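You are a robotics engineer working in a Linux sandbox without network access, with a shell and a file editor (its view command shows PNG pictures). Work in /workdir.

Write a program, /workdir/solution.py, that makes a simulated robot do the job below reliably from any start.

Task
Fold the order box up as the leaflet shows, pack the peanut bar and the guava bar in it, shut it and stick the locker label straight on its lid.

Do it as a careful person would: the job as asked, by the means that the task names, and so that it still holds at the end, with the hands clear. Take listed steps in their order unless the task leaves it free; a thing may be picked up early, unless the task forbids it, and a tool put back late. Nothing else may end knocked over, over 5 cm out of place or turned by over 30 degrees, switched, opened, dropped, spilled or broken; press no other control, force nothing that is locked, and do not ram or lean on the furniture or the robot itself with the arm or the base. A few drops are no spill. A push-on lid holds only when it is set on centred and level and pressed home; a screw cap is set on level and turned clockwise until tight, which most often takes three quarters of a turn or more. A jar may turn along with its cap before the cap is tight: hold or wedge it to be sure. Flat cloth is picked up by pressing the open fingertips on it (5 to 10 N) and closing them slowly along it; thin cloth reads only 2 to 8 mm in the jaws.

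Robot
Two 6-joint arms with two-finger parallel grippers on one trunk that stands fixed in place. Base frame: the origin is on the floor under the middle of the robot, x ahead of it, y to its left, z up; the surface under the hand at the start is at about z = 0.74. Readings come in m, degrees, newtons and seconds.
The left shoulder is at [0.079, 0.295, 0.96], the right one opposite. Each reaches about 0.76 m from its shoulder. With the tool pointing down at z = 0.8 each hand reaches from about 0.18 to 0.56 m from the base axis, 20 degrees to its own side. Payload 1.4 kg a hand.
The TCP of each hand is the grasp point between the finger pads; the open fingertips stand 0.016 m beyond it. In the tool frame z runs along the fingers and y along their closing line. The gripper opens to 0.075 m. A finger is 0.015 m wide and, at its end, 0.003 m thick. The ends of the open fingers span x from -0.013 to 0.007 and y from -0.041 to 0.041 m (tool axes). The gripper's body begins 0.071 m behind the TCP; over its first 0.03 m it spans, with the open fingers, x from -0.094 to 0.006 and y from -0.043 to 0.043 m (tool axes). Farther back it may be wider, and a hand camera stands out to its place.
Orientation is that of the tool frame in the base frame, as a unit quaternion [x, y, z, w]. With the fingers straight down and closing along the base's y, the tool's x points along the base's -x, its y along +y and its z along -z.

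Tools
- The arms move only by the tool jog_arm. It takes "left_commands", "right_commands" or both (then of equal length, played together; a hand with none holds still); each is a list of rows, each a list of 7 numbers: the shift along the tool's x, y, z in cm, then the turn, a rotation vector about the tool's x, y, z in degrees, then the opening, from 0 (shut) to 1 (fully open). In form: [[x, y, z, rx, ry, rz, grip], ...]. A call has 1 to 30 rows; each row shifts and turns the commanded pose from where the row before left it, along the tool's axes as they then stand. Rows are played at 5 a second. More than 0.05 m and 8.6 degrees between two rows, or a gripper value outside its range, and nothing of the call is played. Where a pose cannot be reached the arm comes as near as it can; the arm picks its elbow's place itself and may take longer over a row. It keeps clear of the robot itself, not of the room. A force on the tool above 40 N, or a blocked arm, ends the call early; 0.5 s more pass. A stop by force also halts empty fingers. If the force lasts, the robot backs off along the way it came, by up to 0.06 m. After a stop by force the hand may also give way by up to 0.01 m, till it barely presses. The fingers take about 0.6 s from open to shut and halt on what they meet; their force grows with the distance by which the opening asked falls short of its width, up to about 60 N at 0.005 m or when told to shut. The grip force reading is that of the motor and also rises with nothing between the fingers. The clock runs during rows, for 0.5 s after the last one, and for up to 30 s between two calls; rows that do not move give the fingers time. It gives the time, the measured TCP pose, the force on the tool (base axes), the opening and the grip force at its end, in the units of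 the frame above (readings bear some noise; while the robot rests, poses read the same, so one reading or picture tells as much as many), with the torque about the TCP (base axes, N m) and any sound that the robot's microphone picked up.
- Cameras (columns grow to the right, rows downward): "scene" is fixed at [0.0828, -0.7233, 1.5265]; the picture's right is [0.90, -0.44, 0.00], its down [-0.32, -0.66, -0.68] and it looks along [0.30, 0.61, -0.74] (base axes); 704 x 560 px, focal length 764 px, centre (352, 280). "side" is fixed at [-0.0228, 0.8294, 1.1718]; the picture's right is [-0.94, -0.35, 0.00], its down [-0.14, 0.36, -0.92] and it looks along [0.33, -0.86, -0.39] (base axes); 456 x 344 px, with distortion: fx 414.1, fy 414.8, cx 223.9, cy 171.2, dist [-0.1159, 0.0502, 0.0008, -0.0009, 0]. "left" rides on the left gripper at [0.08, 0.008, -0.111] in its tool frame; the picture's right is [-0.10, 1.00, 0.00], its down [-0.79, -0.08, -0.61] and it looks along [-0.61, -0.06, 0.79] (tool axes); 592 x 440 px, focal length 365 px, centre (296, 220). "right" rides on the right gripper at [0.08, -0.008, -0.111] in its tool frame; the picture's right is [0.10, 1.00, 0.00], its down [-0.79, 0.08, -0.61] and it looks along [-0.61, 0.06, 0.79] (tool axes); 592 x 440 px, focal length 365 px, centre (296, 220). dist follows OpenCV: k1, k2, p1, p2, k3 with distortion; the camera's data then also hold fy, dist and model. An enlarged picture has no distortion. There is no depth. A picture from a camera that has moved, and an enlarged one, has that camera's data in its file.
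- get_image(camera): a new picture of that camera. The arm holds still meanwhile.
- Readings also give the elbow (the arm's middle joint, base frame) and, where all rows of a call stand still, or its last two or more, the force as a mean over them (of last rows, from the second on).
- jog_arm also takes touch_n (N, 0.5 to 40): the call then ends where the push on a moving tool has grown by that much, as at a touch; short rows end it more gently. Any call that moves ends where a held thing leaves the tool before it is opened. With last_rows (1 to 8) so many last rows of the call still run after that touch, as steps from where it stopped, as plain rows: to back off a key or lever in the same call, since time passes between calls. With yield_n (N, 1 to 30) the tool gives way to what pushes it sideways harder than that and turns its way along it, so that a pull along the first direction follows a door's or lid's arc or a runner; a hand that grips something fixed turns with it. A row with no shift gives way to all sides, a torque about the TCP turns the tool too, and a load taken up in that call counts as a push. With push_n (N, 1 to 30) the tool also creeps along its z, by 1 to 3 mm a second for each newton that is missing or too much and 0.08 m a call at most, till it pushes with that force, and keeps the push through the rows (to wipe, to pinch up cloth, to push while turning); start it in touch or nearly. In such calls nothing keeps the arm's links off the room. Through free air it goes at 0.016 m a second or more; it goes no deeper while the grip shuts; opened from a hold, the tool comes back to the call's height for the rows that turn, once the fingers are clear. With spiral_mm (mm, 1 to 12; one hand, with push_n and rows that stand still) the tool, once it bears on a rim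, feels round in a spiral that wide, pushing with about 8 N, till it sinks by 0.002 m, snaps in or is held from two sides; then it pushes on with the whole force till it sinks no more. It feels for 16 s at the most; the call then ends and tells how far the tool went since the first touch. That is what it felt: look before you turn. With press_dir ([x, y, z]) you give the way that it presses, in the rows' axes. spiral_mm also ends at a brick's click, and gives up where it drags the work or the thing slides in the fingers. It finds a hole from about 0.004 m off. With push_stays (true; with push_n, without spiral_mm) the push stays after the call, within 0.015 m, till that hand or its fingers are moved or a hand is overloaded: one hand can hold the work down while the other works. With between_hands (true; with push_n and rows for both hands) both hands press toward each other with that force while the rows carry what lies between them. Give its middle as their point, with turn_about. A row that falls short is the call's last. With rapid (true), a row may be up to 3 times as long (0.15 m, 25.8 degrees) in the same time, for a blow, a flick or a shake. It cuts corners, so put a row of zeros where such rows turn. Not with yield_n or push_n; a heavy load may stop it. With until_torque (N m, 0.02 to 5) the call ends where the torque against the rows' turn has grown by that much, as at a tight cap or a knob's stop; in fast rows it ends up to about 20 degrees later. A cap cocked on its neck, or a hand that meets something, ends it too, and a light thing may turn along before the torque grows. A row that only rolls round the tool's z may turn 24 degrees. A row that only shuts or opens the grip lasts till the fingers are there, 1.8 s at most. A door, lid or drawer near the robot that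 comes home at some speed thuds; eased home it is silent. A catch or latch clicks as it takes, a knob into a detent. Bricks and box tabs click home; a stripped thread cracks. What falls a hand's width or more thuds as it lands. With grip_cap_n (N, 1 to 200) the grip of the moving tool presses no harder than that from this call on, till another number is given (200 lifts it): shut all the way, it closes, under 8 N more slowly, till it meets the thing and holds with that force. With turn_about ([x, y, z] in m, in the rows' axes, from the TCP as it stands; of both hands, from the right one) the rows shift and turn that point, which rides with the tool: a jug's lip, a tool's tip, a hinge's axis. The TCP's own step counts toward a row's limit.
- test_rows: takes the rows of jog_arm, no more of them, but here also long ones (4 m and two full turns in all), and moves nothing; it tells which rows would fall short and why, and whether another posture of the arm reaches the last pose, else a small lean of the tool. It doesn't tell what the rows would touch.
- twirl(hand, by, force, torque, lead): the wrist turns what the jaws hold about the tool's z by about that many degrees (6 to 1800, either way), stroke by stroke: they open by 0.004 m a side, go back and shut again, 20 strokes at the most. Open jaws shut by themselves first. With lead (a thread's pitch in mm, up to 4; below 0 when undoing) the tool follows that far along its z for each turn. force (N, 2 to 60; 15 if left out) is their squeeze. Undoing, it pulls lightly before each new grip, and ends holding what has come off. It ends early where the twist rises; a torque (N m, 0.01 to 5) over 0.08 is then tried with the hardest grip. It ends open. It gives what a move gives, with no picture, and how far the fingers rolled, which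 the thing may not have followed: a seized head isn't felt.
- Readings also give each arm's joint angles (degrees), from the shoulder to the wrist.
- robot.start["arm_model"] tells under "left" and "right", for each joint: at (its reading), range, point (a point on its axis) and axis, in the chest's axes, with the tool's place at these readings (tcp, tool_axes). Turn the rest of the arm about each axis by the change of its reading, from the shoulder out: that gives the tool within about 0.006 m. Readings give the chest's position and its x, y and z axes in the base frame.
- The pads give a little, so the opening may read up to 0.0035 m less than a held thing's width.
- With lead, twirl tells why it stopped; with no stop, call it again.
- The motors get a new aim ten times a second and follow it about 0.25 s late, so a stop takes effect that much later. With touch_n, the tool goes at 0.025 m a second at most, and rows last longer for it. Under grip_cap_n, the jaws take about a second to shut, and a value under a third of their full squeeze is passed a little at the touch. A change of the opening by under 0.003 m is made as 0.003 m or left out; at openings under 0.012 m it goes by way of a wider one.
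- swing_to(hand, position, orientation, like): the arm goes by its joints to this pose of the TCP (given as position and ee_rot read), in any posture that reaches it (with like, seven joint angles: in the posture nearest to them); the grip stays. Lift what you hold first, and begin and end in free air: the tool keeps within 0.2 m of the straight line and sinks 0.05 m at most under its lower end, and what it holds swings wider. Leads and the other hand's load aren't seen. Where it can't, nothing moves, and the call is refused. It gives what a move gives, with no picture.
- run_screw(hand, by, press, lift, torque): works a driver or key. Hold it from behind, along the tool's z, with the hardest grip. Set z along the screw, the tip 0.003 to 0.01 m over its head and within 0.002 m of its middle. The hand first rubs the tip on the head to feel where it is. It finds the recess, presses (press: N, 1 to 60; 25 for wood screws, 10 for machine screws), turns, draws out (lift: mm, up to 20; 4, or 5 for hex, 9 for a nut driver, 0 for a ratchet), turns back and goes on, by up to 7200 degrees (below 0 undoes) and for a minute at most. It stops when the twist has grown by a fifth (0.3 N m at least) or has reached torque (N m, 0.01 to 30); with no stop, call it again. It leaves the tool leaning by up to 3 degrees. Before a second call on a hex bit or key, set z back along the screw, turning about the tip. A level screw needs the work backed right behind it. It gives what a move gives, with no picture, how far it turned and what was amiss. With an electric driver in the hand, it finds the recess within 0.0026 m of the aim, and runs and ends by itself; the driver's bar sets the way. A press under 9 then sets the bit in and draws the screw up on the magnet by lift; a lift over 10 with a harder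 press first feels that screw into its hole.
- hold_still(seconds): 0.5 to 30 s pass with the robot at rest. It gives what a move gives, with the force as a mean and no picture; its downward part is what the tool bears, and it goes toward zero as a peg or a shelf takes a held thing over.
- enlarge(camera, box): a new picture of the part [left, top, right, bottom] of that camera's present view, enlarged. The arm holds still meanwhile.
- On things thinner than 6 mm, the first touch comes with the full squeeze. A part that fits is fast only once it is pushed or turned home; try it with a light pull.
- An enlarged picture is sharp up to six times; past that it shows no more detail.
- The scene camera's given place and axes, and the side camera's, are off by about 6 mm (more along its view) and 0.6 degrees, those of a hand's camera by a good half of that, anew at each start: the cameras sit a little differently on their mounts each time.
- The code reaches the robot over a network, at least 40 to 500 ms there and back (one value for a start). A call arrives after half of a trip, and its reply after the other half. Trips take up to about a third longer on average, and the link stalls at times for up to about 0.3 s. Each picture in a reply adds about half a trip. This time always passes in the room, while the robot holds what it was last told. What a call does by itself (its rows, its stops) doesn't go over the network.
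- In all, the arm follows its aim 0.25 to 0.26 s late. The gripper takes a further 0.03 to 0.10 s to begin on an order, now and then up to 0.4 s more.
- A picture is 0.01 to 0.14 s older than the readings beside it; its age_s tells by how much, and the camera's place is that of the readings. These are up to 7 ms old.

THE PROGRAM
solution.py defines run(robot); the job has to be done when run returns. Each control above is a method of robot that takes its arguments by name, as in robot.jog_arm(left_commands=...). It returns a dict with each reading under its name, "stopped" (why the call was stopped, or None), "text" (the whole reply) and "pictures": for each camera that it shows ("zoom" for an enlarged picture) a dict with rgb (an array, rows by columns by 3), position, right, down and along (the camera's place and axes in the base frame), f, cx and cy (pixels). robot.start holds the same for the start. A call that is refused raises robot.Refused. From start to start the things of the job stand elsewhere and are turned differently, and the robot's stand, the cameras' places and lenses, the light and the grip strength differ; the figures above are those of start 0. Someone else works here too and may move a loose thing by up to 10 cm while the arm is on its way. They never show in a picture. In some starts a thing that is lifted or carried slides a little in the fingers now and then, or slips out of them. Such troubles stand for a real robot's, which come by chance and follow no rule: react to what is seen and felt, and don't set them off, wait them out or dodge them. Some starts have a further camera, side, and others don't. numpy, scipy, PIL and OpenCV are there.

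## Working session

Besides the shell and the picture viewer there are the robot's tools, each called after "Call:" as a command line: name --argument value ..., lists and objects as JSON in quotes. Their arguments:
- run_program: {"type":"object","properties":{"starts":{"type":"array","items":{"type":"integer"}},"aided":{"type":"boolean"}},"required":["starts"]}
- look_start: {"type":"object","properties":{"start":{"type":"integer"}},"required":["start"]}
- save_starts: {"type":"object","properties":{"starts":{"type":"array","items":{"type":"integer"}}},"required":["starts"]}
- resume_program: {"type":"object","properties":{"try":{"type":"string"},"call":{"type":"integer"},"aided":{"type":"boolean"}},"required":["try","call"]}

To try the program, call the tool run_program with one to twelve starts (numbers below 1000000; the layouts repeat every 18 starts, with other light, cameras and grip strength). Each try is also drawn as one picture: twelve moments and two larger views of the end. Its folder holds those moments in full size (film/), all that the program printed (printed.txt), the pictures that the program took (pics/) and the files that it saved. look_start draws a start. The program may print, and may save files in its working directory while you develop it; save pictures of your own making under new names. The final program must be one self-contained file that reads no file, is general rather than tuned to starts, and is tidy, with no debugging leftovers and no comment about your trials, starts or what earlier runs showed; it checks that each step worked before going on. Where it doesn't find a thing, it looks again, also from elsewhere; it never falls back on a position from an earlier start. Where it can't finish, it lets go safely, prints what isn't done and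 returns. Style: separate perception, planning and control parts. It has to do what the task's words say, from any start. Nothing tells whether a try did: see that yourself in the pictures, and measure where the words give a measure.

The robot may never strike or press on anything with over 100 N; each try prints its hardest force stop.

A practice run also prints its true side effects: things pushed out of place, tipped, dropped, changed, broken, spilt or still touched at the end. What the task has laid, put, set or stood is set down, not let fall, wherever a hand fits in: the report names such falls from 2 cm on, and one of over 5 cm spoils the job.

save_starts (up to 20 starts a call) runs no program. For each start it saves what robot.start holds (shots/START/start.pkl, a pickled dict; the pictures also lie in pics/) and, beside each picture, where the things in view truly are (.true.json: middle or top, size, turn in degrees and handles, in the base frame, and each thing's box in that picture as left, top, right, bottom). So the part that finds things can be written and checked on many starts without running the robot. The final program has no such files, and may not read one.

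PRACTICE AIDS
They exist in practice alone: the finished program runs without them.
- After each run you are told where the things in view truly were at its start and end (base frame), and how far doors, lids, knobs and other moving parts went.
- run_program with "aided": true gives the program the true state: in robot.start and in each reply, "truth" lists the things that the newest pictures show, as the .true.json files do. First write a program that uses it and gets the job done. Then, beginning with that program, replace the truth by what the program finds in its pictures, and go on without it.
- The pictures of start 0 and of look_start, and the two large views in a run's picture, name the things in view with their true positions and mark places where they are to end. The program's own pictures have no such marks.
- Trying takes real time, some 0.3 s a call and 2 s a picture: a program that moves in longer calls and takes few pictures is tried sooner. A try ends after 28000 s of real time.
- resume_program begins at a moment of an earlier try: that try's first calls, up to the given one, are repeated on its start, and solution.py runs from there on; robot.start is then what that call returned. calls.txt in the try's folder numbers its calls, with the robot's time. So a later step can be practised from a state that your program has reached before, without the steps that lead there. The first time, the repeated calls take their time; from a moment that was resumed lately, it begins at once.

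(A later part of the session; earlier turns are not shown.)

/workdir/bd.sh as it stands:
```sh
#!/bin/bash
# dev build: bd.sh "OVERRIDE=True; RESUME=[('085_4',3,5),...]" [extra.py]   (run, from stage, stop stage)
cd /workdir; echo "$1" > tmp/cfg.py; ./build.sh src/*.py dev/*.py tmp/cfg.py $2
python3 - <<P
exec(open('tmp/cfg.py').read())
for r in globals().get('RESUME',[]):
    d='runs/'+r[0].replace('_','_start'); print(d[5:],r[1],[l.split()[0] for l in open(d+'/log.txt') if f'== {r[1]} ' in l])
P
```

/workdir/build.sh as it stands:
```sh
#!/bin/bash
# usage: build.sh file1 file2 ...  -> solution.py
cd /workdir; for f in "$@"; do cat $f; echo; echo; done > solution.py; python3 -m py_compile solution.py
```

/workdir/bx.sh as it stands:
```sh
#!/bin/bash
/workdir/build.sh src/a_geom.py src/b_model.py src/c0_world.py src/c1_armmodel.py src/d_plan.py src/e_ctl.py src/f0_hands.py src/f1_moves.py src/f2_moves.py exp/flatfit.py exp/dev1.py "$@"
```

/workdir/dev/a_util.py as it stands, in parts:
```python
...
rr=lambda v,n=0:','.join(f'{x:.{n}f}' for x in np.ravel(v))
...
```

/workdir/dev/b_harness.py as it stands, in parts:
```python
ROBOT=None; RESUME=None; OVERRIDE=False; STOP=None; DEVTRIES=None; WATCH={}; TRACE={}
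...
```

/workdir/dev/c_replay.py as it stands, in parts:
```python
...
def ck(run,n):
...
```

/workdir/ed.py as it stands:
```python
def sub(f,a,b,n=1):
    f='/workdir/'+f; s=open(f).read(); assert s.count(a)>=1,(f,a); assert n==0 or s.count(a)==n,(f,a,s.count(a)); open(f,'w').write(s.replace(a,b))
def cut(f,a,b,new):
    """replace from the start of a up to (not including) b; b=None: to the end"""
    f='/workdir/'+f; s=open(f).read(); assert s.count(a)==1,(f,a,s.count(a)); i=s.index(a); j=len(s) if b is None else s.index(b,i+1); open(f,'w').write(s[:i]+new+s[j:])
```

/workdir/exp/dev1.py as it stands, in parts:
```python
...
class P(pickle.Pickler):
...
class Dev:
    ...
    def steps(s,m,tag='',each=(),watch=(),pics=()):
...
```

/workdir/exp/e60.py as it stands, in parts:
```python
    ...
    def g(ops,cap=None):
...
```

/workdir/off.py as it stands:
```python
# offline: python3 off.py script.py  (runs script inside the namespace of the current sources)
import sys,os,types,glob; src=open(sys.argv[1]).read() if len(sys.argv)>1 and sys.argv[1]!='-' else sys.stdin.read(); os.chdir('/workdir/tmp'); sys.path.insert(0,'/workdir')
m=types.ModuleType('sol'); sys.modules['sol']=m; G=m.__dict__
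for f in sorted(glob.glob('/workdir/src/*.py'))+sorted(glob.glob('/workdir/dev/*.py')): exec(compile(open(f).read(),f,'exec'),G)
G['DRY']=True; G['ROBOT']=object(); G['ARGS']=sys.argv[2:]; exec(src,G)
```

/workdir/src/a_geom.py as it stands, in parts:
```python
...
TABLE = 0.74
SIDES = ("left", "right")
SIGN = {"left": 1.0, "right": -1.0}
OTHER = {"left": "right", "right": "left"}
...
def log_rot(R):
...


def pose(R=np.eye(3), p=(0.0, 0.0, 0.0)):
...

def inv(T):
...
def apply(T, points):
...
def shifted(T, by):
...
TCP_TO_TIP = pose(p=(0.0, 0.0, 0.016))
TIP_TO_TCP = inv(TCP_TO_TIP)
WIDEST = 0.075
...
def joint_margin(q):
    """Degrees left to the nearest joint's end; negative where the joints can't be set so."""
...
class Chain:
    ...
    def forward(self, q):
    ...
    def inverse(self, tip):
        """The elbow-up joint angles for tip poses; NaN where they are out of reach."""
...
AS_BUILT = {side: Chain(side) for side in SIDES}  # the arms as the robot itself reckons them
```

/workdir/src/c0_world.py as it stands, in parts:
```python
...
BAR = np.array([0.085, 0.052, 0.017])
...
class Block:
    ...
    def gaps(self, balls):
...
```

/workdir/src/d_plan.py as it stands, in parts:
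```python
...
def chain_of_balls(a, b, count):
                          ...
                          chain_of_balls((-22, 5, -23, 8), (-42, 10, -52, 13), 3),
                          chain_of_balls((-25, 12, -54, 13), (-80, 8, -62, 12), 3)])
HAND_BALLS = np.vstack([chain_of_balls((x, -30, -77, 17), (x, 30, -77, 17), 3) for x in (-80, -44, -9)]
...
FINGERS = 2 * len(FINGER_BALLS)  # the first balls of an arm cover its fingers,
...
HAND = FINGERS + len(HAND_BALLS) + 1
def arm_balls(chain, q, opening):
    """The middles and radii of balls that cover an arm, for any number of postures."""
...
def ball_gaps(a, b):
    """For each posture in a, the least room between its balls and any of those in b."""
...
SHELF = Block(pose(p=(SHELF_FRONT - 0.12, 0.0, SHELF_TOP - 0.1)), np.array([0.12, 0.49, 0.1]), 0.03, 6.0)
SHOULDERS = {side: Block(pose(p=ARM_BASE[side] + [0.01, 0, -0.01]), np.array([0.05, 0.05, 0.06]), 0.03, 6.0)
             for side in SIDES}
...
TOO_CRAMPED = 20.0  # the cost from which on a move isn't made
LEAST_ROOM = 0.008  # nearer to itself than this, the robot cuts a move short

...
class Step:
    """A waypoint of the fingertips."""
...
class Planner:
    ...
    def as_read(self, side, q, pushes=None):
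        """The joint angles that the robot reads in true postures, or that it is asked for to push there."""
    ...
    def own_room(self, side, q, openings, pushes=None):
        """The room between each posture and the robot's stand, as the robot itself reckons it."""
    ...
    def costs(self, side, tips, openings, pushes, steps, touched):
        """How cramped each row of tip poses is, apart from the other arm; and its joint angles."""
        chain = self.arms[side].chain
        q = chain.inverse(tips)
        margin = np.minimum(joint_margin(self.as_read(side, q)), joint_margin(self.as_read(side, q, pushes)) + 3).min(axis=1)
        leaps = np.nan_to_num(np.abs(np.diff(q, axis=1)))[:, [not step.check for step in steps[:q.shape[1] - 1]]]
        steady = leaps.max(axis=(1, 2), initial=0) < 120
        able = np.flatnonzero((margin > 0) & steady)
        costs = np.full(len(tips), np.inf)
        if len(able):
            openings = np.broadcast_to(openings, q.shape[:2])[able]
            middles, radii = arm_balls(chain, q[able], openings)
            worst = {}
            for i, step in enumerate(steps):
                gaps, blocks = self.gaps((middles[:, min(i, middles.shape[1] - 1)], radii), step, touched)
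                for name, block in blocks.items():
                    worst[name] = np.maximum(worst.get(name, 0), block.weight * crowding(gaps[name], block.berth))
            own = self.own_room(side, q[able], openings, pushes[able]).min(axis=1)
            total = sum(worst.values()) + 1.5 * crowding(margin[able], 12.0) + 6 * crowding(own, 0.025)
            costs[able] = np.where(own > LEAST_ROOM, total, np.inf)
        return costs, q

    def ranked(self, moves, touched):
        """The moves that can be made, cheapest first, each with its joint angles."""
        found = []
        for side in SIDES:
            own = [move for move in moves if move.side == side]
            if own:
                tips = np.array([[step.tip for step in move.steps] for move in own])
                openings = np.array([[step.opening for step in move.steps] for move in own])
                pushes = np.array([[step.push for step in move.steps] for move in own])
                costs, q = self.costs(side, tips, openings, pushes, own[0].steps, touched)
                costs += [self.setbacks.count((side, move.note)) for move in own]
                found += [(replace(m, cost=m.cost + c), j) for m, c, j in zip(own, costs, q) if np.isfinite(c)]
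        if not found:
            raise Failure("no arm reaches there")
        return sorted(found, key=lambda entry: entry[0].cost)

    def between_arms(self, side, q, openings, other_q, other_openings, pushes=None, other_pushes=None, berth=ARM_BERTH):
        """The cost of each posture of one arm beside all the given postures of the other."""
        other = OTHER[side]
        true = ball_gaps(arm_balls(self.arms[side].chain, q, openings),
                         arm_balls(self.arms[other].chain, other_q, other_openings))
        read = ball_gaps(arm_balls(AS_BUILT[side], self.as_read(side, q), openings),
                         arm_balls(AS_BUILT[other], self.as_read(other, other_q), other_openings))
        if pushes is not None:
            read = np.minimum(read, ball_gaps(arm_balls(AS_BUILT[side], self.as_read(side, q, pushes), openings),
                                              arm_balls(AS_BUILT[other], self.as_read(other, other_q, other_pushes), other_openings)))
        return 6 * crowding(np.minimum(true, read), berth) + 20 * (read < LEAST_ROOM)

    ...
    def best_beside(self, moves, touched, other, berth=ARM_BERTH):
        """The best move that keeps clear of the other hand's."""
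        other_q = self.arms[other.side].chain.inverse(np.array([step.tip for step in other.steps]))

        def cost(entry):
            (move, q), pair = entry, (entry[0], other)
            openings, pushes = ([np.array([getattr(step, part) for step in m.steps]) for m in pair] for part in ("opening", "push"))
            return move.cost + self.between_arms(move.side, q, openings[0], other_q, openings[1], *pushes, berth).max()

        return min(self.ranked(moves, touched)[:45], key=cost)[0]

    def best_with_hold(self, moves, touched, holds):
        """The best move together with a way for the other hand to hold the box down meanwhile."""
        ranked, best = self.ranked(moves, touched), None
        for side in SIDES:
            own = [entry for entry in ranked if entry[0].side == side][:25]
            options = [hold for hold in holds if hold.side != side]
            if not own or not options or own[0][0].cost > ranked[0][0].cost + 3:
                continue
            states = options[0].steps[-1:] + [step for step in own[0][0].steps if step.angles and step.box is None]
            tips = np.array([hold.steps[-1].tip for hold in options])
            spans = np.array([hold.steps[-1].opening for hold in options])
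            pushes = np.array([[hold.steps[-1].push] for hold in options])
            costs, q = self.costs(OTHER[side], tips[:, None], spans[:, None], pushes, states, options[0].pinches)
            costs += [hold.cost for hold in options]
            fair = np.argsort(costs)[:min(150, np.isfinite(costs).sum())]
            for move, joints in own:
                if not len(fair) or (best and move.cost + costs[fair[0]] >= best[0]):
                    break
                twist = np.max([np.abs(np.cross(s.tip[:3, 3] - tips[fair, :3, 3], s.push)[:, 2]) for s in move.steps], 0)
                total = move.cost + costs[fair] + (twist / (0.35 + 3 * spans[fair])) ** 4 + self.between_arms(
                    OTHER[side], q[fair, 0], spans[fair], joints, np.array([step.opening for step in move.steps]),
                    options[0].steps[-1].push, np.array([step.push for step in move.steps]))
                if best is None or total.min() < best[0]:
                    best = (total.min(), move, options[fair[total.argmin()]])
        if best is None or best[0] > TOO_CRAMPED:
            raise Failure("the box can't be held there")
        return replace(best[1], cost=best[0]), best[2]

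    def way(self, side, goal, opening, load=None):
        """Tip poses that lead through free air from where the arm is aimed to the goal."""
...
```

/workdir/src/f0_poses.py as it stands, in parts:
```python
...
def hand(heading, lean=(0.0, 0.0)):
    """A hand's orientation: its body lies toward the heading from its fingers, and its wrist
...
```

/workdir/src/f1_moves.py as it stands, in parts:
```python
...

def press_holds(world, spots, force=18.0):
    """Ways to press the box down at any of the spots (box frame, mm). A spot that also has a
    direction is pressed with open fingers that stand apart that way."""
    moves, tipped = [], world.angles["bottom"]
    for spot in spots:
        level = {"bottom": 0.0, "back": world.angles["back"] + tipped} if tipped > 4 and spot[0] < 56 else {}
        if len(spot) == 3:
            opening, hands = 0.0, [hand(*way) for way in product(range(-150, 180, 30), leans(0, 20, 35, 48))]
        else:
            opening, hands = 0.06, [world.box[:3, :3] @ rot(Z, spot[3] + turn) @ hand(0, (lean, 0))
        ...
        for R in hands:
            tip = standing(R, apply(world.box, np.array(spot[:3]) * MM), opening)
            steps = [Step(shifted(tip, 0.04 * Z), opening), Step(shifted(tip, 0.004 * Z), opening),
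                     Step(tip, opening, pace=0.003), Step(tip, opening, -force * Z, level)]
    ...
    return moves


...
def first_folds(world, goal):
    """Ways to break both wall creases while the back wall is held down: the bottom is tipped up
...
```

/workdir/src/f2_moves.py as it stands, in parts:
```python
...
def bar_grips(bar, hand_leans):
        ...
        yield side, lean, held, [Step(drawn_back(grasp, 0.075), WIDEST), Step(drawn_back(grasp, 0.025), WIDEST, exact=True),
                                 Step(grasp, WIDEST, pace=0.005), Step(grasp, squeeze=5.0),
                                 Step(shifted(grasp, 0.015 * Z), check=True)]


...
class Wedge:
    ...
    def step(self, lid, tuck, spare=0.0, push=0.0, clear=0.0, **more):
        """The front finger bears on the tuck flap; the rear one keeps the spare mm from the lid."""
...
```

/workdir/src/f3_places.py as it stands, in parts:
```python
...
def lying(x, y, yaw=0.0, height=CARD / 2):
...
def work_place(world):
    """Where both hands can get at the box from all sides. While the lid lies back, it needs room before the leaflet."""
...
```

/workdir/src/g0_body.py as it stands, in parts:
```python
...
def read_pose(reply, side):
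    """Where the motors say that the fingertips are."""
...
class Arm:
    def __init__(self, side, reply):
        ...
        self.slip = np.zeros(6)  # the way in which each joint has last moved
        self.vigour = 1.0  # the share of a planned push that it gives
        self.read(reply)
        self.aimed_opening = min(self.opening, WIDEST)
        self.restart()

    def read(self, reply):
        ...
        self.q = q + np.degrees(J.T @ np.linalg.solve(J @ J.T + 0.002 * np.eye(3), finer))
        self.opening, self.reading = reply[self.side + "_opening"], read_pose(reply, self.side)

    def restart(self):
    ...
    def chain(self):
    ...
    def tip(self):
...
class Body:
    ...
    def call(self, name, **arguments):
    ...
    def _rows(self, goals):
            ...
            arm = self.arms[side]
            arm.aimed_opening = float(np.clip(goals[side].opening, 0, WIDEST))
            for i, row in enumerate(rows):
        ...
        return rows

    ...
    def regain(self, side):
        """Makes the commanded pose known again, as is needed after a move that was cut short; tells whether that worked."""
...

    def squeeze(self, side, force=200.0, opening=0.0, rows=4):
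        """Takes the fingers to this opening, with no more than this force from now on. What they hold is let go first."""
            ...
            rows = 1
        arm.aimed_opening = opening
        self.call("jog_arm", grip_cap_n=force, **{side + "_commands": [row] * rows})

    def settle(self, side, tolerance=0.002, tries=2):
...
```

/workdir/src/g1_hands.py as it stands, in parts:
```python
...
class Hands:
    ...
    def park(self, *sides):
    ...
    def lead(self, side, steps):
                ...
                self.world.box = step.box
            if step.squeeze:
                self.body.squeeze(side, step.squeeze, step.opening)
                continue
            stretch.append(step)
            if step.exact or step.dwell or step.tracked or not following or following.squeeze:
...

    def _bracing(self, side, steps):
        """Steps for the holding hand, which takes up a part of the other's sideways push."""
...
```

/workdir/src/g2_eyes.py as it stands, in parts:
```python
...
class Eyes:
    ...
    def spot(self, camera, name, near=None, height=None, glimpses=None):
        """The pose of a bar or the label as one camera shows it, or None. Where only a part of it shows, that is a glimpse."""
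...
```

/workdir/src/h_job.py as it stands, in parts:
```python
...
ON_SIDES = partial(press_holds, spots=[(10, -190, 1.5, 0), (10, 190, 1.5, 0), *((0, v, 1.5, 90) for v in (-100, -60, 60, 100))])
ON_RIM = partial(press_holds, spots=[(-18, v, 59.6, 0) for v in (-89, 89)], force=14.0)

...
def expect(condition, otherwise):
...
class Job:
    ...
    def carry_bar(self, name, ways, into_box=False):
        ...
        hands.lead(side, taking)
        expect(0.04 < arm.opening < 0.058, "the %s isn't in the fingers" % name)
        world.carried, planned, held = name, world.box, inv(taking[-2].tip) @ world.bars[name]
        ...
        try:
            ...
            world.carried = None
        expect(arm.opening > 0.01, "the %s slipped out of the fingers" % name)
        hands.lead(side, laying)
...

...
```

```bash
cd /workdir && grep "^1 13[0-4] " runs/104_start106/trace.txt | cut -c1-150; grep "^1 16[6-9] " runs/103_start81/trace.txt | cut -c1-150; python3 off.py <<E
for run,pl,note in (('104_106',(.321,-.010,-20),(70,1)),('103_81',(.338,.033,-6.1),(50,1))):
    J=ck(run,1); w=J.world; w.box=lying(*pl); P=J.planner; w.bars={}
    m=[m for m in first_folds(w,work_place(w)) if m.side=='left' and m.note==note][0]
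    q=P.arms['left'].chain.inverse(np.array([s.tip for s in m.steps])); pu=np.array([s.push for s in m.steps]); op=np.array([s.opening for s in m.steps])
    qr=P.as_read('left',q,pu); b=arm_balls(AS_BUILT['left'],qr,op); g=SHELF.gaps(b); h=SHOULDERS['left'].gaps(b)[:,:HAND]
    print(run,'offsets',rr(P.arms['left'].model.offsets,1))
    for i in range(12,len(q)-7): print(i,rr(apply(inv(w.box),m.steps[i].tip[:3,3])*1e3),rr(qr[i]),'shelf',int(g[i].min()*1e3),g[i].argmin(),rr(b[0][i,g[i].argmin()]*1e3),'sh',int(h[i].min()*1e3))
print(FINGERS,HAND)
E
```

```text
1 134 r4 |L -97,70,22 e-1,0,10 p0,0,0 f3,-0,-11 F2,0,3 o56 |R 101,36,-2 e0,-4,-6 p0,0,-18 f-0,-0,-17 F2,1,20 o0
1 168 r11 |R 96,35,2 e-5,-4,-4 p0,0,-18 f0,1,-18 F-4,-5,23 o0
104_106 offsets -0.0,-0.2,-0.5,-0.3,1.8,2.8
12 -95,70,37 -56,19,39,27,2,52 shelf 24 30 192,30,866 sh 151
13 -94,70,7 -57,24,44,16,4,51 shelf 20 30 188,31,834 sh 145
14 -84,70,7 -55,25,41,13,5,53 shelf 42 30 209,17,838 sh 167
15 -74,70,47 -56,17,41,18,7,53 shelf 44 30 212,17,874 sh 166
16 -54,70,89 -56,10,41,20,11,53 shelf 51 30 217,17,907 sh 165
17 -16,70,129 -56,5,42,13,18,57 shelf 76 30 236,11,931 sh 173
18 -27,70,121 -57,5,45,11,19,55 shelf 63 30 225,15,923 sh 162
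19 -28,70,120 -57,5,45,11,19,55 shelf 62 30 224,16,922 sh 161
20 -27,70,121 -57,5,45,12,18,55 shelf 58 30 221,19,919 sh 159
21 2,70,137 -50,14,24,34,9,59 shelf 109 30 264,3,950 sh 216
22 -19,70,125 -52,12,28,34,8,57 shelf 89 30 246,9,941 sh 199
23 -41,70,99 -51,18,25,40,3,56 shelf 76 30 239,12,924 sh 199
24 -52,70,63 -49,27,20,44,-2,58 shelf 76 30 243,10,896 sh 207
25 -46,70,63 -47,36,7,57,-7,61 shelf 98 30 265,2,899 sh 227
103_81 offsets 0.1,-0.3,-0.9,0.2,-0.8,-2.2
12 -95,50,37 -58,20,39,28,6,41 shelf 23 30 191,23,863 sh 125
13 -94,50,7 -59,24,43,18,9,40 shelf 19 30 187,24,831 sh 119
14 -84,50,7 -57,25,41,16,11,42 shelf 40 30 208,16,833 sh 137
15 -74,50,47 -58,18,40,22,14,42 shelf 44 30 211,16,870 sh 136
16 -54,50,89 -58,11,39,25,19,42 shelf 50 30 217,17,903 sh 135
17 -16,50,129 -58,7,40,20,29,46 shelf 76 30 238,15,927 sh 141
18 -27,50,121 -60,6,42,19,29,44 shelf 63 30 226,17,919 sh 130
19 -28,50,120 -60,6,42,19,29,44 shelf 62 30 225,17,918 sh 129
20 -27,50,121 -60,7,42,20,28,44 shelf 58 30 223,19,916 sh 128
21 2,50,137 -51,13,25,37,16,50 shelf 111 30 267,13,947 sh 184
22 -19,50,125 -53,12,29,37,15,47 shelf 90 30 248,15,938 sh 168
23 -41,50,99 -52,16,27,41,8,47 shelf 77 30 240,16,921 sh 170
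24 -52,50,63 -49,25,24,43,1,49 shelf 77 30 245,16,893 sh 183
25 -46,50,63 -45,32,13,54,-6,54 shelf 99 30 267,13,896 sh 211
30 50
```

```bash
cd /workdir && grep -l test_rows exp/*.py | tail -3; f=$(grep -l test_rows exp/*.py | tail -1); cut -c1-260 $f | head -30; sed -n '200,260p' dev/b_harness.py | cut -c1-220; grep -n "out of reach" runs/104_start106/printed.txt | head -3 | cut -c1-400
```

```text
exp/e13.py
exp/e5.py
def run(robot):
    R=Raw(robot); rng=np.random.default_rng(0); out=[]
    park={k:pose(tool(-SIGN[k]*20,10),[0.36,SIGN[k]*0.28,0.93]) for k in SIDES}
    R.go(**park,grips={k:0 for k in SIDES},rest=3)
    sc=robot.start['pictures']['scene']
    for Rm in (tool(-20,10),tool(60,10)):
        R.go(left=pose(Rm,[.42,.15,.86]),rest=2)
        R.pic('scene',boxaround(sc,apply(R.cmd['left'],[[x,y,z] for x in(-.12,.1) for y in(-.05,.05) for z in (.02,-.28)])))
    R.go(**park)
    while len(out)<500:
        ori=lambda k:tool(-SIGN[k]*40+rng.uniform(-110,110),0,0)
        def o(k):
            az=np.radians(-SIGN[k]*55+rng.uniform(-70,70)); return rot([np.sin(az),-np.cos(az),0],rng.uniform(-10,55))@ori(k)
        L=pose(o('left'),[rng.uniform(.33,.45),rng.uniform(0,.1),.82]); E=pose(o('right'),L[:3,3]+rng.uniform(-1,1,3)*[.08,.03,.06]+[0,.03,0])
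        P=shifted(E,[0,-.3,0])
        if joint_margin('left',L)<3 or min(joint_margin('right',blend(P,E,s)) for s in (0,.3,.6,1))<3: continue
        g=[float(rng.random()<.3) for _ in range(2)]
        try: r=robot.test_rows(left_commands=R.rows('left',[L,L,L],[g[0]]*3),right_commands=R.rows('right',[park['right'],P,E],[g[1]]*3))
        except robot.Refused as e: print(e); continue
        out.append(dict(L=L,P=P,E=E,g=g,text=r['text']))
    pickle.dump(out,open('probe.pkl','wb')); R.save()
    T=R.meas('left'); print(R.cmd['left'][:3,3],T[:3,3])
    T=shifted(T,[.002,0,0]); t=R.last['t']
    R.last=robot.hold_still(seconds=.5); t=R.last['t']
    R.last=robot.swing_to(hand='left',position=list(T[:3,3]),orientation=list(Rotation.from_matrix(T[:3,:3]).as_quat()),like=R.last['left_joint angles']); R.cmd['left']=T; R.show('left'); print(t,R.last['text'][-330:])
    return f
def stages_loop(job):
    global TRIES
    st=job.stages()
    while V.stage<len(st) and V.stage!=STOP:
        what,act,done=st[V.stage]
        if not DRY: L,V.looks=V.looks,[]; Pk(open(f'ck_{V.stage}.pkl','wb')).dump((job,V)); V.looks=L
        log(f'== {V.stage} {what}'+('' if DRY else f' (real {time.time()-T0:.0f} cpu {time.process_time():.0f})'))
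        job.attempt(what,logged(act),done); V.stage+=1
def final():
    for c in JOB.eyes.fixed: JOB.eyes.view(c,around(JOB.world.box[:3,3]+.04*Z,.12))
    B,A=trueangles(JOB.world); L=V.truth['locker label']
    return 'label '+rr(apply(inv(B),L['centre'])*1e3)+' yaw %.0f tilt %d'%(wrap(L['yaw']+90-yawof(B),180),L['tilt'])+''.join(f' {ab(n)}={A[n]:.0f}' for n in A if abs(A[n]-90)>2.5 and n!='bottom')
def refresh(j):
    b=j.hands.body; b.robot=D(); b.robot.start={'pictures':j.eyes.first}; j.hands.rests={s:j.hands._rests(s) for s in SIDES}; b.robot=ROBOT; j.__dict__.setdefault('label_taken',False); j.hands.__dict__.setdefault('last_w
def run(robot):
    global ROBOT,JOB,V,T0,STOP; ROBOT=robot; dev_init(); T0=time.time()
    try:
        if RESUME:
            C=[(Uk(open('/workdir/runs/%s/ck_%d.pkl'%(r[0].replace('_','_start'),r[1]),'rb')).load(),r) for r in RESUME]
            (JOB,V),r=min(C,key=lambda c:abs(c[0][1].t-robot.start['t'])+100*sum(np.abs((a.reading@TIP_TO_TCP)[:3,3]-robot.start.get(s+'_position',0)).sum() for s,a in c[0][0].hands.arms.items())); refresh(JOB); log('res
            if len(r)>2: STOP=r[2]
        else: note(robot.start); JOB=Job(robot)
        globals().get('main',stages_loop)(JOB); log('DONE' if STOP is None else 'STOPPED')
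    except Exception as e: log('EXC',repr(e),[(f.name,f.lineno) for f in traceback.extract_tb(e.__traceback__) if f.name not in('f','_','<lambda>')][2:])
    if V.stage>19 and SHUT and V.G is not None: log('FINAL',final())
    log(f'end real {time.time()-T0:.0f} cpu {time.process_time():.0f} pics {len(V.pics)}'); pickle.dump(dict(looks=V.looks,pics=V.pics,places=V.places),open('looks.pkl','wb'))
def dry(S,show=True,edge=None):
    global JOB,expect,ROBOT; dev_init(); OUT.clear(); ROBOT=R=D(); R.start=pickle.load(open(f'/workdir/shots/{S}/start.pkl','rb')); R.Refused=KeyError
    job=JOB=Job(R); w=job.world; V.truth={k:dict(v,n=0) for k,v in start_truth(S).items()}; w.box=truebox(w)[0]
    w.bars={n:truething(n) for n in BARS}; w.label=truething('label'); w.table_edge,w.leaflet=pickle.load(open('/workdir/tmp/lay.pkl','rb'))[S]
    job.surveyed=True; V.stage=1; expect=lambda c,o:None; job.hands.park(*SIDES)
    try: stages_loop(job)
    except Failure as e: log('EXC',e)
    log('t=%.0f calls %d'%(V.t,V.n))
    if show: print('\n'.join(OUT))
```

```bash
cd /workdir && cat > exp/e61.py <<'E'
def main(job):
    h=job.hands; b=h.body; w=job.world; h.park(*SIDES); [b.regain(s) for s in SIDES]; rng=np.random.default_rng(1); out=[]
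    def rows(side,tips,o):
        c=b.arms[side].command; R=[]
        for t in tips:
            d=TCP_TO_TIP@inv(c)@t@TIP_TO_TCP; c=t; R.append([*(100*d[:3,3]).tolist(),*np.degrees(log_rot(d[:3,:3])).tolist(),o/WIDEST])
        return R
    def lead(side,t):
        ch=AS_BUILT[side]; q=ch.inverse(np.array([b.arms[side].command,t])); return [ch.forward(q[0]+s*(q[1]-q[0])) for s in (.33,.67)]
    ok=lambda side,T:np.nan_to_num(joint_margin(AS_BUILT[side].inverse(np.array(T))),nan=-9).min()>1
    while len(out)<260:
        side=SIDES[rng.integers(2)]; o=[0,.055][rng.integers(2)]
        t=pose(hand(rng.uniform(-170,170),rng.normal(size=2)*14+[-8,0]),[.2,SIGN[side]*rng.uniform(-.08,.2),TABLE+rng.choice([.005,.03,.06,.12])])
        T=[shifted(t,x*X) for x in np.arange(.16,-.03,-.0025)]; q=AS_BUILT[side].inverse(np.array(T)); g=np.nan_to_num(SHELF.gaps(arm_balls(AS_BUILT[side],q,o)).min(-1),nan=1); i=np.argmax(g<.045)
        T=T[i:i+27]
        if i==0 or len(T)<27 or not ok(side,T): continue
        T=lead(side,shifted(T[0],.04*X))+[shifted(T[0],.04*X)]+T
        try: r=ROBOT.test_rows(**{side+'_commands':rows(side,T,o)})
        except ROBOT.Refused as e: continue
        out.append(dict(kind='shelf',side=side,T=T,o=o,text=r['text']))
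    while len(out)<520:
        side=SIDES[rng.integers(2)]; ot=OTHER[side]; o=[0,.075][rng.integers(2)]
        E=pose(hand(SIGN[ot]*rng.uniform(-130,60),[rng.uniform(-55,15),SIGN[ot]*rng.uniform(-10,45)]),[rng.uniform(.33,.42),rng.uniform(0,.11),rng.uniform(.76,.86)])
        t=pose(hand(SIGN[side]*rng.uniform(-130,120),[rng.uniform(-40,40),SIGN[side]*rng.uniform(-20,45)]),E[:3,3]+rng.uniform(-1,1,3)*[.08,0,.05]+[0,0,.05])
        if not ok(ot,[E]): continue
        T=[shifted(t,SIGN[side]*y*Y) for y in np.arange(.35,-.1,-.004)]; q=AS_BUILT[side].inverse(np.array(T)); g=np.nan_to_num(ball_gaps(arm_balls(AS_BUILT[side],q,o),arm_balls(AS_BUILT[ot],AS_BUILT[ot].inverse(E),0.)),nan=1); i=np.argmax(g<.06); T=T[i:i+26]
        if i==0 or len(T)<26 or not ok(side,T): continue
        T=[b.arms[side].command]*2+lead(side,T[0])+T
        try: r=ROBOT.test_rows(**{side+'_commands':rows(side,T,o),ot+'_commands':rows(ot,lead(ot,E)+[E]*28,0.)})
        except ROBOT.Refused as e: continue
        out.append(dict(kind='arm',side=side,T=T,E=E,o=o,text=r['text']))
    pickle.dump(out,open('probe.pkl','wb'))
E
./bd.sh "TRIES=3" exp/e61.py
```

```text
(no output)
```

Call:
run_program --starts '[0]' --aided true

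```text
start 0: the program ran to its end; ended at 163 s after 524 calls; force stops 0; side effects: none; picture: runs/106_start0/film.png
truly, at the start (base frame, m): order box middle [0.346, 0.008, 0.741], turned -71.0 degrees; peanut bar middle [0.411, 0.255, 0.748], turned 12.0 degrees; order box inside top [0.35, 0.01, 0.743], turned -71.0 degrees; guava bar middle [0.297, 0.344, 0.748], turned -157.0 degrees; locker label middle [0.268, -0.398, 0.815], turned -74.0 degrees; order box right front ear middle [0.303, -0.127, 0.741], turned to -0.0 degrees (shut 90.0, open 0.0); order box right outer wall middle [0.386, -0.107, 0.741], turned to -0.0 degrees (shut 90.0, open 0.0); order box right wall top middle [0.396, -0.138, 0.741], turned to 0.0 degrees (shut 90.0, open 0.0); order box front wall middle [0.265, -0.019, 0.741], turned to 0.0 degrees (shut 90.0, open 0.0); order box right inner wall middle [0.406, -0.168, 0.741], turned to 0.0 degrees (shut 90.0, open 0.0); order box left inner wall middle [0.286, 0.185, 0.741], turned to 0.0 degrees (shut 90.0, open 0.0); order box left wall top middle [0.296, 0.155, 0.741], turned to 0.0 degrees (shut 90.0, open 0.0); order box left outer wall middle [0.306, 0.124, 0.741], turned to -0.0 degrees (shut 90.0, open 0.0); order box left back ear middle [0.389, 0.144, 0.741], turned to 0.0 degrees (shut 90.0, open 0.0); order box right back ear middle [0.463, -0.073, 0.741], turned to 0.0 degrees (shut 90.0, open 0.0); order box back wall middle [0.427, 0.036, 0.741], turned to -0.0 degrees (shut 90.0, open 0.0)
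truly, at the end (base frame, m): order box middle [0.346, 0.008, 0.741], turned -71.0 degrees; peanut bar middle [0.411, 0.255, 0.748], turned 12.0 degrees; order box inside top [0.35, 0.01, 0.743], turned -71.0 degrees; guava bar middle [0.297, 0.344, 0.748], turned -157.0 degrees; locker label middle [0.268, -0.398, 0.815], turned -74.0 degrees; label feeder middle [0.326, -0.382, 0.777], turned -74.0 degrees; order box right inner wall middle [0.406, -0.168, 0.741], turned to 0.0 degrees (shut 90.0, open 0.0); order box right wall top middle [0.396, -0.138, 0.741], turned to 0.0 degrees (shut 90.0, open 0.0); order box left inner wall middle [0.286, 0.185, 0.741], turned to 0.0 degrees (shut 90.0, open 0.0); order box right outer wall middle [0.386, -0.107, 0.741], turned to -0.0 degrees (shut 90.0, open 0.0); order box right front ear middle [0.303, -0.127, 0.741], turned to -0.0 degrees (shut 90.0, open 0.0); order box left wall top middle [0.296, 0.155, 0.741], turned to 0.0 degrees (shut 90.0, open 0.0); order box left back ear middle [0.389, 0.144, 0.741], turned to 0.0 degrees (shut 90.0, open 0.0); order box right back ear middle [0.463, -0.073, 0.741], turned to 0.0 degrees (shut 90.0, open 0.0); order box left outer wall middle [0.306, 0.124, 0.741], turned to -0.0 degrees (shut 90.0, open 0.0); order box left lid wing middle [0.474, 0.161, 0.741], turned to 0.0 degrees (shut 90.0, open 0.0)
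truly, parts that move: order box right front ear turns from 90 (shut) to 0 (open) degrees: -0 at the start, -0 to -0 on the way, -0 at the end; order box right outer wall turns from 90 (shut) to 0 (open) degrees: -0 at the start, -0 to -0 on the way, -0 at the end; order box right wall top turns from 90 (shut) to 0 (open) degrees: 0 at the start, 0 to 0 on the way, 0 at the end; order box front wall turns from 90 (shut) to 0 (open) degrees: 0 at the start, 0 to 0 on the way, 0 at the end; order box right inner wall turns from 90 (shut) to 0 (open) degrees: 0 at the start, 0 to 0 on the way, 0 at the end; order box left inner wall turns from 90 (shut) to 0 (open) degrees: 0 at the start, 0 to 0 on the way, 0 at the end; order box left wall top turns from 90 (shut) to 0 (open) degrees: 0 at the start, 0 to 0 on the way, 0 at the end; order box left outer wall turns from 90 (shut) to 0 (open) degrees: -0 at the start, -0 to -0 on the way, -0 at the end
```

```bash
cd /workdir && python3 off.py <<E
P=pickle.load(open('/workdir/runs/106_start0/probe.pkl','rb'))
for k in (0,1,300,301): print(P[k]['text'][:330]); print()
E
```

```text
left hand would fall short: row 12, 13, 14, 15, 16, 17, 18, 19, 20, 21, 22, 23, 24, 25, 26, 27, 28, 29, 30 (row 12: the arm would meet the robot's body; short by 0.005 m and 0.0 degrees; no clear posture reaches the last pose from here)

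left hand would fall short: row 19, 20, 21, 22, 23, 24, 25, 26, 27, 28, 29, 30 (row 19: the arm would meet the robot's body; short by 0.004 m and 0.0 degrees; no clear posture reaches the last pose from here; it does with the tool turned by [-21.0, 21.0, -6.0] degrees about the base axes)

every row is in reach

left hand would fall short: row 20, 21, 22, 23, 24, 25, 26, 27, 28, 29, 30 (row 20: the arm would meet the other arm; short by 0.007 m and 0.0 degrees; another posture of the arm reaches the last pose)
```

```bash
cd /workdir && cat > tmp/probe.py <<'E'
P=pickle.load(open('/workdir/runs/106_start0/probe.pkl','rb')); S=[];A=[]
for p in P:
    m=re.search(p['side']+r' hand would fall short.*?\(row (\d+): (.*?);',p['text']); T=np.array(p['T']); q=AS_BUILT[p['side']].inverse(T); b=arm_balls(AS_BUILT[p['side']],q,p['o'])
    i=int(m[1])-1 if m else None
    if p['kind']=='shelf':
        if m and 'body' not in m[2]: continue
        g=SHELF.gaps(b); j=29 if i is None else i
        S.append((g[j].min()*1e3,i,g[j].argmin(),p['o'],rr(b[0][j,g[j].argmin()]*1e3),rr(-T[j][0,:3],2),p,j))
    else:
        if m and 'other' not in m[2] or (i is not None and i<4) or OTHER[p['side']]+' hand would' in p['text'] and not m: continue
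        ot=OTHER[p['side']]; c=arm_balls(AS_BUILT[ot],AS_BUILT[ot].inverse(p['E']),0.); j=29 if i is None else i
        d=np.linalg.norm(b[0][j][:,None]-c[0],axis=2)-b[1][:,None]-c[1]; k=np.unravel_index(d.argmin(),d.shape)
        A.append((d.min()*1e3,i,[int(x) for x in k],p['o'],p,j))
print('shelf',len(S),np.percentile([s[0] for s in S],[5,25,50,75,90,97,100]).round())
for s in sorted(S,key=lambda s:-s[0])[:22]: print(int(s[0]),*s[1:6])
print('arm',len(A),np.percentile([s[0] for s in A if s[1]],[5,25,50,75,90,97,100]).round())
for s in sorted([a for a in A if a[1]],key=lambda s:-s[0])[:16]: print(int(s[0]),*s[1:4])
E
python3 off.py tmp/probe.py
```

```text
shelf 259 [-19.  -2.   7.  19.  25.  29.  40.]
40 None 49 0 108,-221,953 0.82,0.36,-0.46
37 None 49 0.055 113,81,950 0.91,-0.03,-0.40
36 None 49 0.055 115,188,950 0.91,-0.25,-0.32
31 None 38 0 184,-3,928 0.60,0.62,-0.51
31 None 17 0 183,-168,924 0.53,-0.79,-0.32
31 None 49 0 124,2,944 0.99,-0.13,0.07
29 None 38 0 172,84,935 0.62,0.62,-0.48
29 9 30 0 197,-43,861 -0.58,-0.78,0.24
28 None 49 0 125,54,942 0.88,-0.11,-0.46
28 9 30 0 196,-30,874 -0.40,-0.91,0.10
27 9 28 0.055 190,107,817 -0.39,0.92,0.08
27 10 32 0.055 194,-128,849 -0.23,0.97,-0.08
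27 10 30 0 194,-100,850 -0.65,-0.76,0.09
26 10 28 0.055 189,-148,853 -0.56,0.82,0.08
26 10 29 0.055 189,98,855 -0.57,-0.82,0.05
26 10 30 0 194,90,873 -0.21,-0.98,0.05
26 10 32 0 194,115,847 -0.29,0.96,-0.05
26 10 32 0 194,151,831 -0.16,0.98,-0.07
26 10 28 0.055 188,86,853 -0.14,0.99,0.06
26 10 32 0.055 193,-83,868 -0.34,0.92,-0.21
26 10 36 0 193,11,835 0.24,-0.97,-0.11
26 10 32 0 193,-138,867 -0.64,0.77,-0.00
arm 258 [-21. -13.  -9.  -3.   5.  13.  17.]
17 15 [32, 51] 0
17 17 [30, 50] 0
15 17 [32, 51] 0
13 17 [32, 51] 0
13 18 [0, 36] 0
13 20 [32, 51] 0
12 18 [38, 51] 0
11 20 [2, 35] 0
10 22 [30, 42] 0
9 25 [28, 51] 0.075
8 17 [36, 51] 0
6 22 [51, 54] 0
6 17 [29, 51] 0.075
5 21 [29, 50] 0.075
4 18 [36, 51] 0
4 28 [29, 54] 0.075
```

```bash
cd /workdir && cat > tmp/probe2.py <<'E'
import io,contextlib
with contextlib.redirect_stdout(io.StringIO()): exec(open('/workdir/tmp/probe.py').read())
from scipy.optimize import least_squares
S=[s for s in S if s[1] is not None and s[1]>3]; A=[a for a in A if a[1]]
TS=np.array([s[6]['T'][s[7]] for s in S])@TIP_TO_TCP; g0=np.array([s[0] for s in S])
TA=np.array([a[4]['T'][a[5]] for a in A])@TIP_TO_TCP; EA=np.array([a[4]['E'] for a in A])@TIP_TO_TCP; a0=np.array([a[0] for a in A])
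BA=[arm_balls(AS_BUILT[a[4]['side']],AS_BUILT[a[4]['side']].inverse(a[4]['T'][a[5]]),a[4]['o']) for a in A]; BE=[arm_balls(AS_BUILT[OTHER[a[4]['side']]],AS_BUILT[OTHER[a[4]['side']]].inverse(a[4]['E']),0.) for a in A]
def balls(p): p=p.reshape(-1,4); return np.vstack([p,p*[1,-1,1,1]])/1e3
def shelf(p): b=balls(p); return np.minimum(g0,SHELF.gaps((apply(TS,b[:,:3]),b[:,3])).min(-1)*1e3)
def arms(p):
    b=balls(p); j=lambda B,T:(np.vstack([B[0],apply(T,b[:,:3])]),np.r_[B[1],b[:,3]])
    return np.array([ball_gaps(j(x,t),j(y,e)) for x,t,y,e in zip(BA,TA,BE,EA)])*1e3
for p0 in ([-85,55,-78,12],[-85,55,-78,12,-10,55,-78,12],[-60,25,-80,42],[-44,20,-80,50]):
    p0=np.array(p0,float); r=least_squares(lambda p:np.r_[np.maximum(shelf(p)-5,0),np.minimum(shelf(p)-np.minimum(g0,3),0),.05*(p-p0)],p0,diff_step=1e-2)
    print(rr(r.x),'shelf',np.percentile(shelf(r.x),[5,25,50,75,90,97,100]).round(),'arms',np.percentile(arms(r.x),[5,25,50,75,90,97,100]).round())
# support function by direction
d=-TS[:,0,:3]; az=np.degrees(np.arctan2(np.abs(d[:,1]),d[:,0]))
for lo in range(0,180,20):
    for o in (0,.055):
        m=(az>=lo)&(az<lo+20)&np.array([s[3]==o for s in S]); print(lo,o,m.sum(),np.percentile(g0[m],[0,50,100]).round() if m.sum() else '',end=' | ')
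    print()
E
python3 off.py tmp/probe2.py
```

```text
-83,55,-67,16 shelf [-12.  -0.   4.   6.  10.  20.  24.] arms [-22. -16. -11.  -7.  -4.  -1.  13.]
-88,55,-66,12,9,58,-70,7 shelf [-13.  -0.   4.   6.   7.   8.  14.] arms [-21. -16. -11.  -7.  -4.  -1.   5.]
-79,50,-66,21 shelf [-12.  -0.   4.   7.  10.  20.  24.] arms [-23. -17. -11.  -7.  -4.  -2.  13.]
-72,44,-65,29 shelf [-12.  -1.   3.   7.   9.  18.  23.] arms [-31. -18. -12.  -9.  -5.  -2.  13.]
0 0 9 [-14.   4.   7.] | 0 0.055 7 [-13.   3.   4.] | 
20 0 7 [-4.  4.  7.] | 20 0.055 11 [-2.  5. 21.] | 
40 0 15 [-17.   5.  23.] | 40 0.055 11 [-18.  -2.   6.] | 
60 0 16 [-11.  12.  26.] | 60 0.055 5 [-5.  9. 24.] | 
80 0 9 [-5. 15. 27.] | 80 0.055 15 [-3. 18. 26.] | 
100 0 14 [-6. 23. 29.] | 100 0.055 13 [-7. 24. 28.] | 
120 0 8 [13. 25. 30.] | 120 0.055 10 [-13.  12.  27.] | 
140 0 7 [14. 17. 25.] | 140 0.055 14 [-17.   9.  23.] | 
160 0 1 [13. 13. 13.] | 160 0.055 4 [ 8. 12. 13.] | 
```

```bash
cd /workdir && cp -r src src_old8 && sed -e "s/p\['o'\])/.075)/; s/p\['E'\]),0\.)/p['E']),.075)/" tmp/probe.py | grep -v "^for s in" > tmp/probe3.py && python3 off.py tmp/probe3.py && python3 - <<'E'
from ed import *
sub('src/d_plan.py',"chain_of_balls((-25, 12, -54, 13), (-80, 8, -62, 12), 3)])","chain_of_balls((-25, 12, -54, 13), (-58, 12, -60, 13), 2),\n                          chain_of_balls((2, 19, -69, 10), (-87, 19, -66, 13), 2)])")
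E
python3 off.py tmp/probe3.py; python3 off.py <<E
for run,pl,note in (('104_106',(.321,-.010,-20),(70,1)),('103_81',(.338,.033,-6.1),(50,1))):
    J=ck(run,1); w=J.world; w.box=lying(*pl); P=J.planner; w.bars={}
    m=[m for m in first_folds(w,work_place(w)) if m.side=='left' and m.note==note][0]
    q=P.arms['left'].chain.inverse(np.array([s.tip for s in m.steps])); pu=np.array([s.push for s in m.steps]); op=np.array([s.opening for s in m.steps])
    print(run,rr(P.own_room('left',q,op,pu)[:16]*1e3))
E
```

```text
shelf 259 [-19.  -6.   5.  14.  18.  20.  37.]
arm 258 [-22. -16. -10.  -5.   3.   5.  10.]
shelf 259 [-20.  -7.   3.   5.   8.  14.  37.]
arm 258 [-22. -16. -11.  -7.  -5.  -3.   4.]
104_106 11,10,8,57,58,49,51,54,60,74,40,22,12,8,31,34
103_81 11,11,9,56,57,48,49,53,61,74,40,23,12,9,31,35
```

```bash
cd /workdir && for s in 90 91 93 94 96 97 101 102 103 104 105; do echo -n "S$s "; for st in 14 15; do grep "^$st " runs/104_start$s/trace.txt | grep -o " o[0-9]*" | tr -d ' o' | awk '$1>38 && $1<56' | tr '\n' ' '; echo -n "| "; done; echo; done; python3 - <<'E'
import json,glob
s=set()
for f in glob.glob('/workdir/shots/*/pics/*scene.true.json')+glob.glob('/workdir/shots/*/*scene.true.json'):
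    J=json.load(open(f)); J=J if isinstance(J,list) else J.get('things',J)
    for t in J:
        if 'bar' in t['name']: s.add((t['name'],tuple(t['size'])))
print(s)
E
grep -n "BAR\b" src/c0_world.py src/b_model.py src/c3_things.py | head
```

```text
S90 50 50 50 50 50 50 | 49 49 49 49 49 49 49 49 49 49 50 | 
S91 50 50 50 50 50 50 | 47 47 47 47 47 | 
S93 50 50 50 50 50 50 | 50 50 50 49 49 49 49 49 49 | 
S94 50 50 50 50 50 | 49 49 49 49 49 | 
S96 50 50 50 50 50 | 49 49 49 49 49 49 | 
S97 50 50 50 50 | 49 49 49 49 49 | 
S101 50 50 50 50 50 50 | 50 50 50 50 50 | 
S102 50 50 50 50 50 | 49 49 49 49 49 | 
S103 50 50 50 50 50 50 | 45 45 45 45 45 45 | 
S104 51 51 51 51 | 46 47 47 47 47 47 | 
S105 51 49 50 50 50 | 49 49 49 49 49 49 | 
{('guava bar', (0.052, 0.085, 0.017)), ('peanut bar', (0.052, 0.085, 0.017))}
src/c0_world.py:6:BAR = np.array([0.085, 0.052, 0.017])
src/c0_world.py:52:        blocks = {name: Block(bar, BAR / 2, 0.012, 2.0) for name, bar in self.bars.items() if name != self.carried}
src/c3_things.py:61:LOOKS = {"peanut bar": (is_yellow, BAR, TABLE + BAR[2] / 2),
src/c3_things.py:62:         "guava bar": (is_red, BAR, TABLE + BAR[2] / 2),
```

```bash
cd /workdir && python3 - <<'E'
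from ed import *
# planner
sub('src/d_plan.py','LEAST_ROOM = 0.008  # nearer to itself than this, the robot cuts a move short','STAND_ROOM, ARM_ROOM = 0.012, 0.006  # nearer to its stand or to the other arm than this, the robot cuts a move short')
sub('src/d_plan.py','own > LEAST_ROOM','own > STAND_ROOM')
sub('src/d_plan.py','read < LEAST_ROOM','read < ARM_ROOM')
sub('src/d_plan.py','''        for side in SIDES:
            own = [entry for entry in ranked if entry[0].side == side][:25]''','''        for side in sorted(SIDES, key=lambda side: side != ranked[0][0].side):
            own = [entry for entry in ranked if entry[0].side == side][:25]''')
sub('src/d_plan.py','own[0][0].cost > ranked[0][0].cost + 3:','(best and own[0][0].cost > best[0]):')
sub('src/d_plan.py','''        return min(self.ranked(moves, touched)[:45], key=cost)[0]
''','''        best = (np.inf, None)
        for entry in takewhile(lambda entry: entry[0].cost < best[0], self.ranked(moves, touched)[:150]):
            best = min(best, (cost(entry), entry[0]), key=lambda found: found[0])
        return replace(best[1], cost=best[0])
''')
# gentle grip
sub('src/g0_body.py','''        self.vigour = 1.0  # the share of a planned push that it gives
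''','''        self.vigour = 1.0  # the share of a planned push that it gives
        self.narrowest = 0.0  # the opening that counts as shut, on a soft thing
''')
sub('src/g0_body.py','''        self.opening, self.reading = reply[self.side + "_opening"], read_pose(reply, self.side)
''','''        self.opening, self.grip = reply[self.side + "_opening"], reply[self.side + "_finger_force"]
        self.reading = read_pose(reply, self.side)
''')
sub('src/g0_body.py','np.clip(goals[side].opening, 0, WIDEST)','np.clip(goals[side].opening, arm.narrowest, WIDEST)')
sub('src/g0_body.py','def squeeze(self, side, force=200.0, opening=0.0, rows=4):','def squeeze(self, side, force, opening, rows=4):')
sub('src/g0_body.py','''        arm.aimed_opening = opening
        self.call("jog_arm", grip_cap_n=force, **{side + "_commands": [row] * rows})
''','''        arm.aimed_opening, arm.narrowest = opening, 0.0
        self.call("jog_arm", grip_cap_n=force, **{side + "_commands": [row] * rows})

    def close_gently(self, side, width):
        """Takes a soft thing of this width. A cap on the grip may act late, so the fingers are asked for no less than it takes."""
        arm = self.arms[side]
        for less in (0.0015, 0.0025, 0.0035, 0.0045):
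            self.squeeze(side, GENTLE_GRIP, width + 0.005, 2)
            self.squeeze(side, GENTLE_GRIP, width - less)
            if arm.grip > GENTLE_GRIP / 2:
                break
        arm.narrowest = arm.aimed_opening
''')
sub('src/g1_hands.py','''            if step.squeeze:
                self.body.squeeze(side, step.squeeze, step.opening)
                continue
''','''            if step.squeeze:
                self._grip(side, step)
                continue
''')
sub('src/g1_hands.py','''    def _bracing(''','''    def _grip(self, side, step):
        if step.squeeze == GENTLE_GRIP:
            self.body.close_gently(side, step.opening)
        else:
            self.body.squeeze(side, step.squeeze, step.opening)

    def _bracing(''')
sub('src/f2_moves.py','Step(grasp, squeeze=5.0)','Step(grasp, BAR[1], squeeze=GENTLE_GRIP)')
sub('src/h_job.py','expect(0.04 < arm.opening < 0.058, ','expect(arm.grip > 0.5 and arm.opening < BAR[1] + 0.006, ')
sub('src/h_job.py','expect(arm.opening > 0.01, "the %s slipped','expect(arm.grip > 0.5, "the %s slipped')
# rim hold from the side
sub('src/f1_moves.py','''def press_holds(world, spots, force=18.0):
    """Ways to press the box down at any of the spots (box frame, mm). A spot that also has a
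    direction is pressed with open fingers that stand apart that way."""''','''def press_holds(world, spots, force=18.0, aside=0.0, above=0.04):
    """Ways to press the box down at any of the spots (box frame, mm), coming from so far aside and above.
    A spot that also has a direction is pressed with open fingers that stand apart that way."""''')
sub('src/f1_moves.py','''            steps = [Step(shifted(tip, 0.04 * Z), opening), Step(shifted(tip, 0.004 * Z), opening),''','''            start = shifted(tip, np.sign(spot[1]) * aside * world.box[:3, 1] + above * Z)
            steps = [Step(start, opening), Step(shifted(tip, (0.004 + aside / 6) * Z), opening),''')
sub('src/h_job.py','spots=[(-18, v, 59.6, 0) for v in (-89, 89)], force=14.0)','spots=[(-21, v, 59.6, 0) for v in (-89, 89)], force=14.0, aside=0.035, above=0.018)')
E
grep -n "FULL_GRIP =\|FULL_GRIP," src/*.py | head -3; grep -n "^from\|^import" src/a_geom.py; sed -n 1,72p src/c0_world.py
```

```text
src/a_geom.py:134:FULL_GRIP = 200.0
1:import re
2:from contextlib import suppress
3:from copy import copy
4:from dataclasses import dataclass, field, replace
5:from functools import partial
6:from itertools import chain as in_turn, islice, product
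8:import cv2
9:import numpy as np
10:from scipy.ndimage import map_coordinates
11:from scipy.optimize import least_squares
12:from scipy.spatial.transform import Rotation
# ----------------------------------------------------------------------------------------------
# The work place
# ----------------------------------------------------------------------------------------------

BARS = ("peanut bar", "guava bar")
BAR = np.array([0.085, 0.052, 0.017])
FEEDER = np.array([0.143, 0.12, 0.075])  # with the label that stands out from it
LEAFLET_LEAN = 25
SHELF_FRONT, SHELF_TOP = 0.15, 0.894  # both arms stand on this shelf


class Failure(Exception):
    """A step that didn't work or can't be made."""


class FellShort(Failure):
    """A move that the robot cut short to keep clear of itself."""


@dataclass
class Block:
    frame: np.ndarray
    half: np.ndarray
    berth: float = 0.025  # the room that an arm should leave to it
    weight: float = 4.0

    def gaps(self, balls):
        local = np.abs(apply(inv(self.frame).astype(np.float32), balls[0])) - np.float32(self.half)
        x, y, z = np.moveaxis(local, -1, 0)
        outside = np.sqrt(np.maximum(x, 0) ** 2 + np.maximum(y, 0) ** 2 + np.maximum(z, 0) ** 2)
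        return outside + np.minimum(np.maximum(np.maximum(x, y), z), 0) - balls[1]


class World:
    """What is known of the work place."""

    crease_strength = 0.9  # N m for each metre of crease

    def __init__(self):
        self.box = None
        self.angles = dict.fromkeys(PANELS, 0.0)
        self.worked = {}  # the creases that have been bent since they were last seen, with the range of that
        self.fast = set()  # and those that can't move any more
        self.bars = {}  # the poses of those that aren't packed
        self.carried = None
        self.label = None  # its pose on the feeder, with x toward the feeder
        self.leaflet = None
        self.table_edge = None

    def blocks(self):
        """The things that stand in an arm's way, apart from the box."""
        blocks = {name: Block(bar, BAR / 2, 0.012, 2.0) for name, bar in self.bars.items() if name != self.carried}
        if self.label is not None:
            blocks["feeder"] = Block(self.label @ pose(p=(0.048, 0, -FEEDER[2] / 2)), FEEDER / 2)
        if self.leaflet is not None:
            blocks["leaflet"] = Block(self.leaflet @ pose(rot(Y, LEAFLET_LEAN)) @ pose(p=(0.05, 0, 0.15)), np.array([0.05, 0.215, 0.16]))
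        return blocks

    def bend(self, angles):
        for name, angle in angles.items():
            passed = [angle, self.angles[name], *self.worked.get(name, ())]
            self.angles[name], self.worked[name] = angle, (min(passed), max(passed))

    @property
    def is_flat(self):
        return not self.worked and not any(self.angles.values())

    def frames(self, **moved):
        return panel_frames({**self.angles, **moved}, self.box)

    def corners(self):
        return np.vstack([apply(frame, PANELS[name].outline) for name, frame in self.frames().items()])
```

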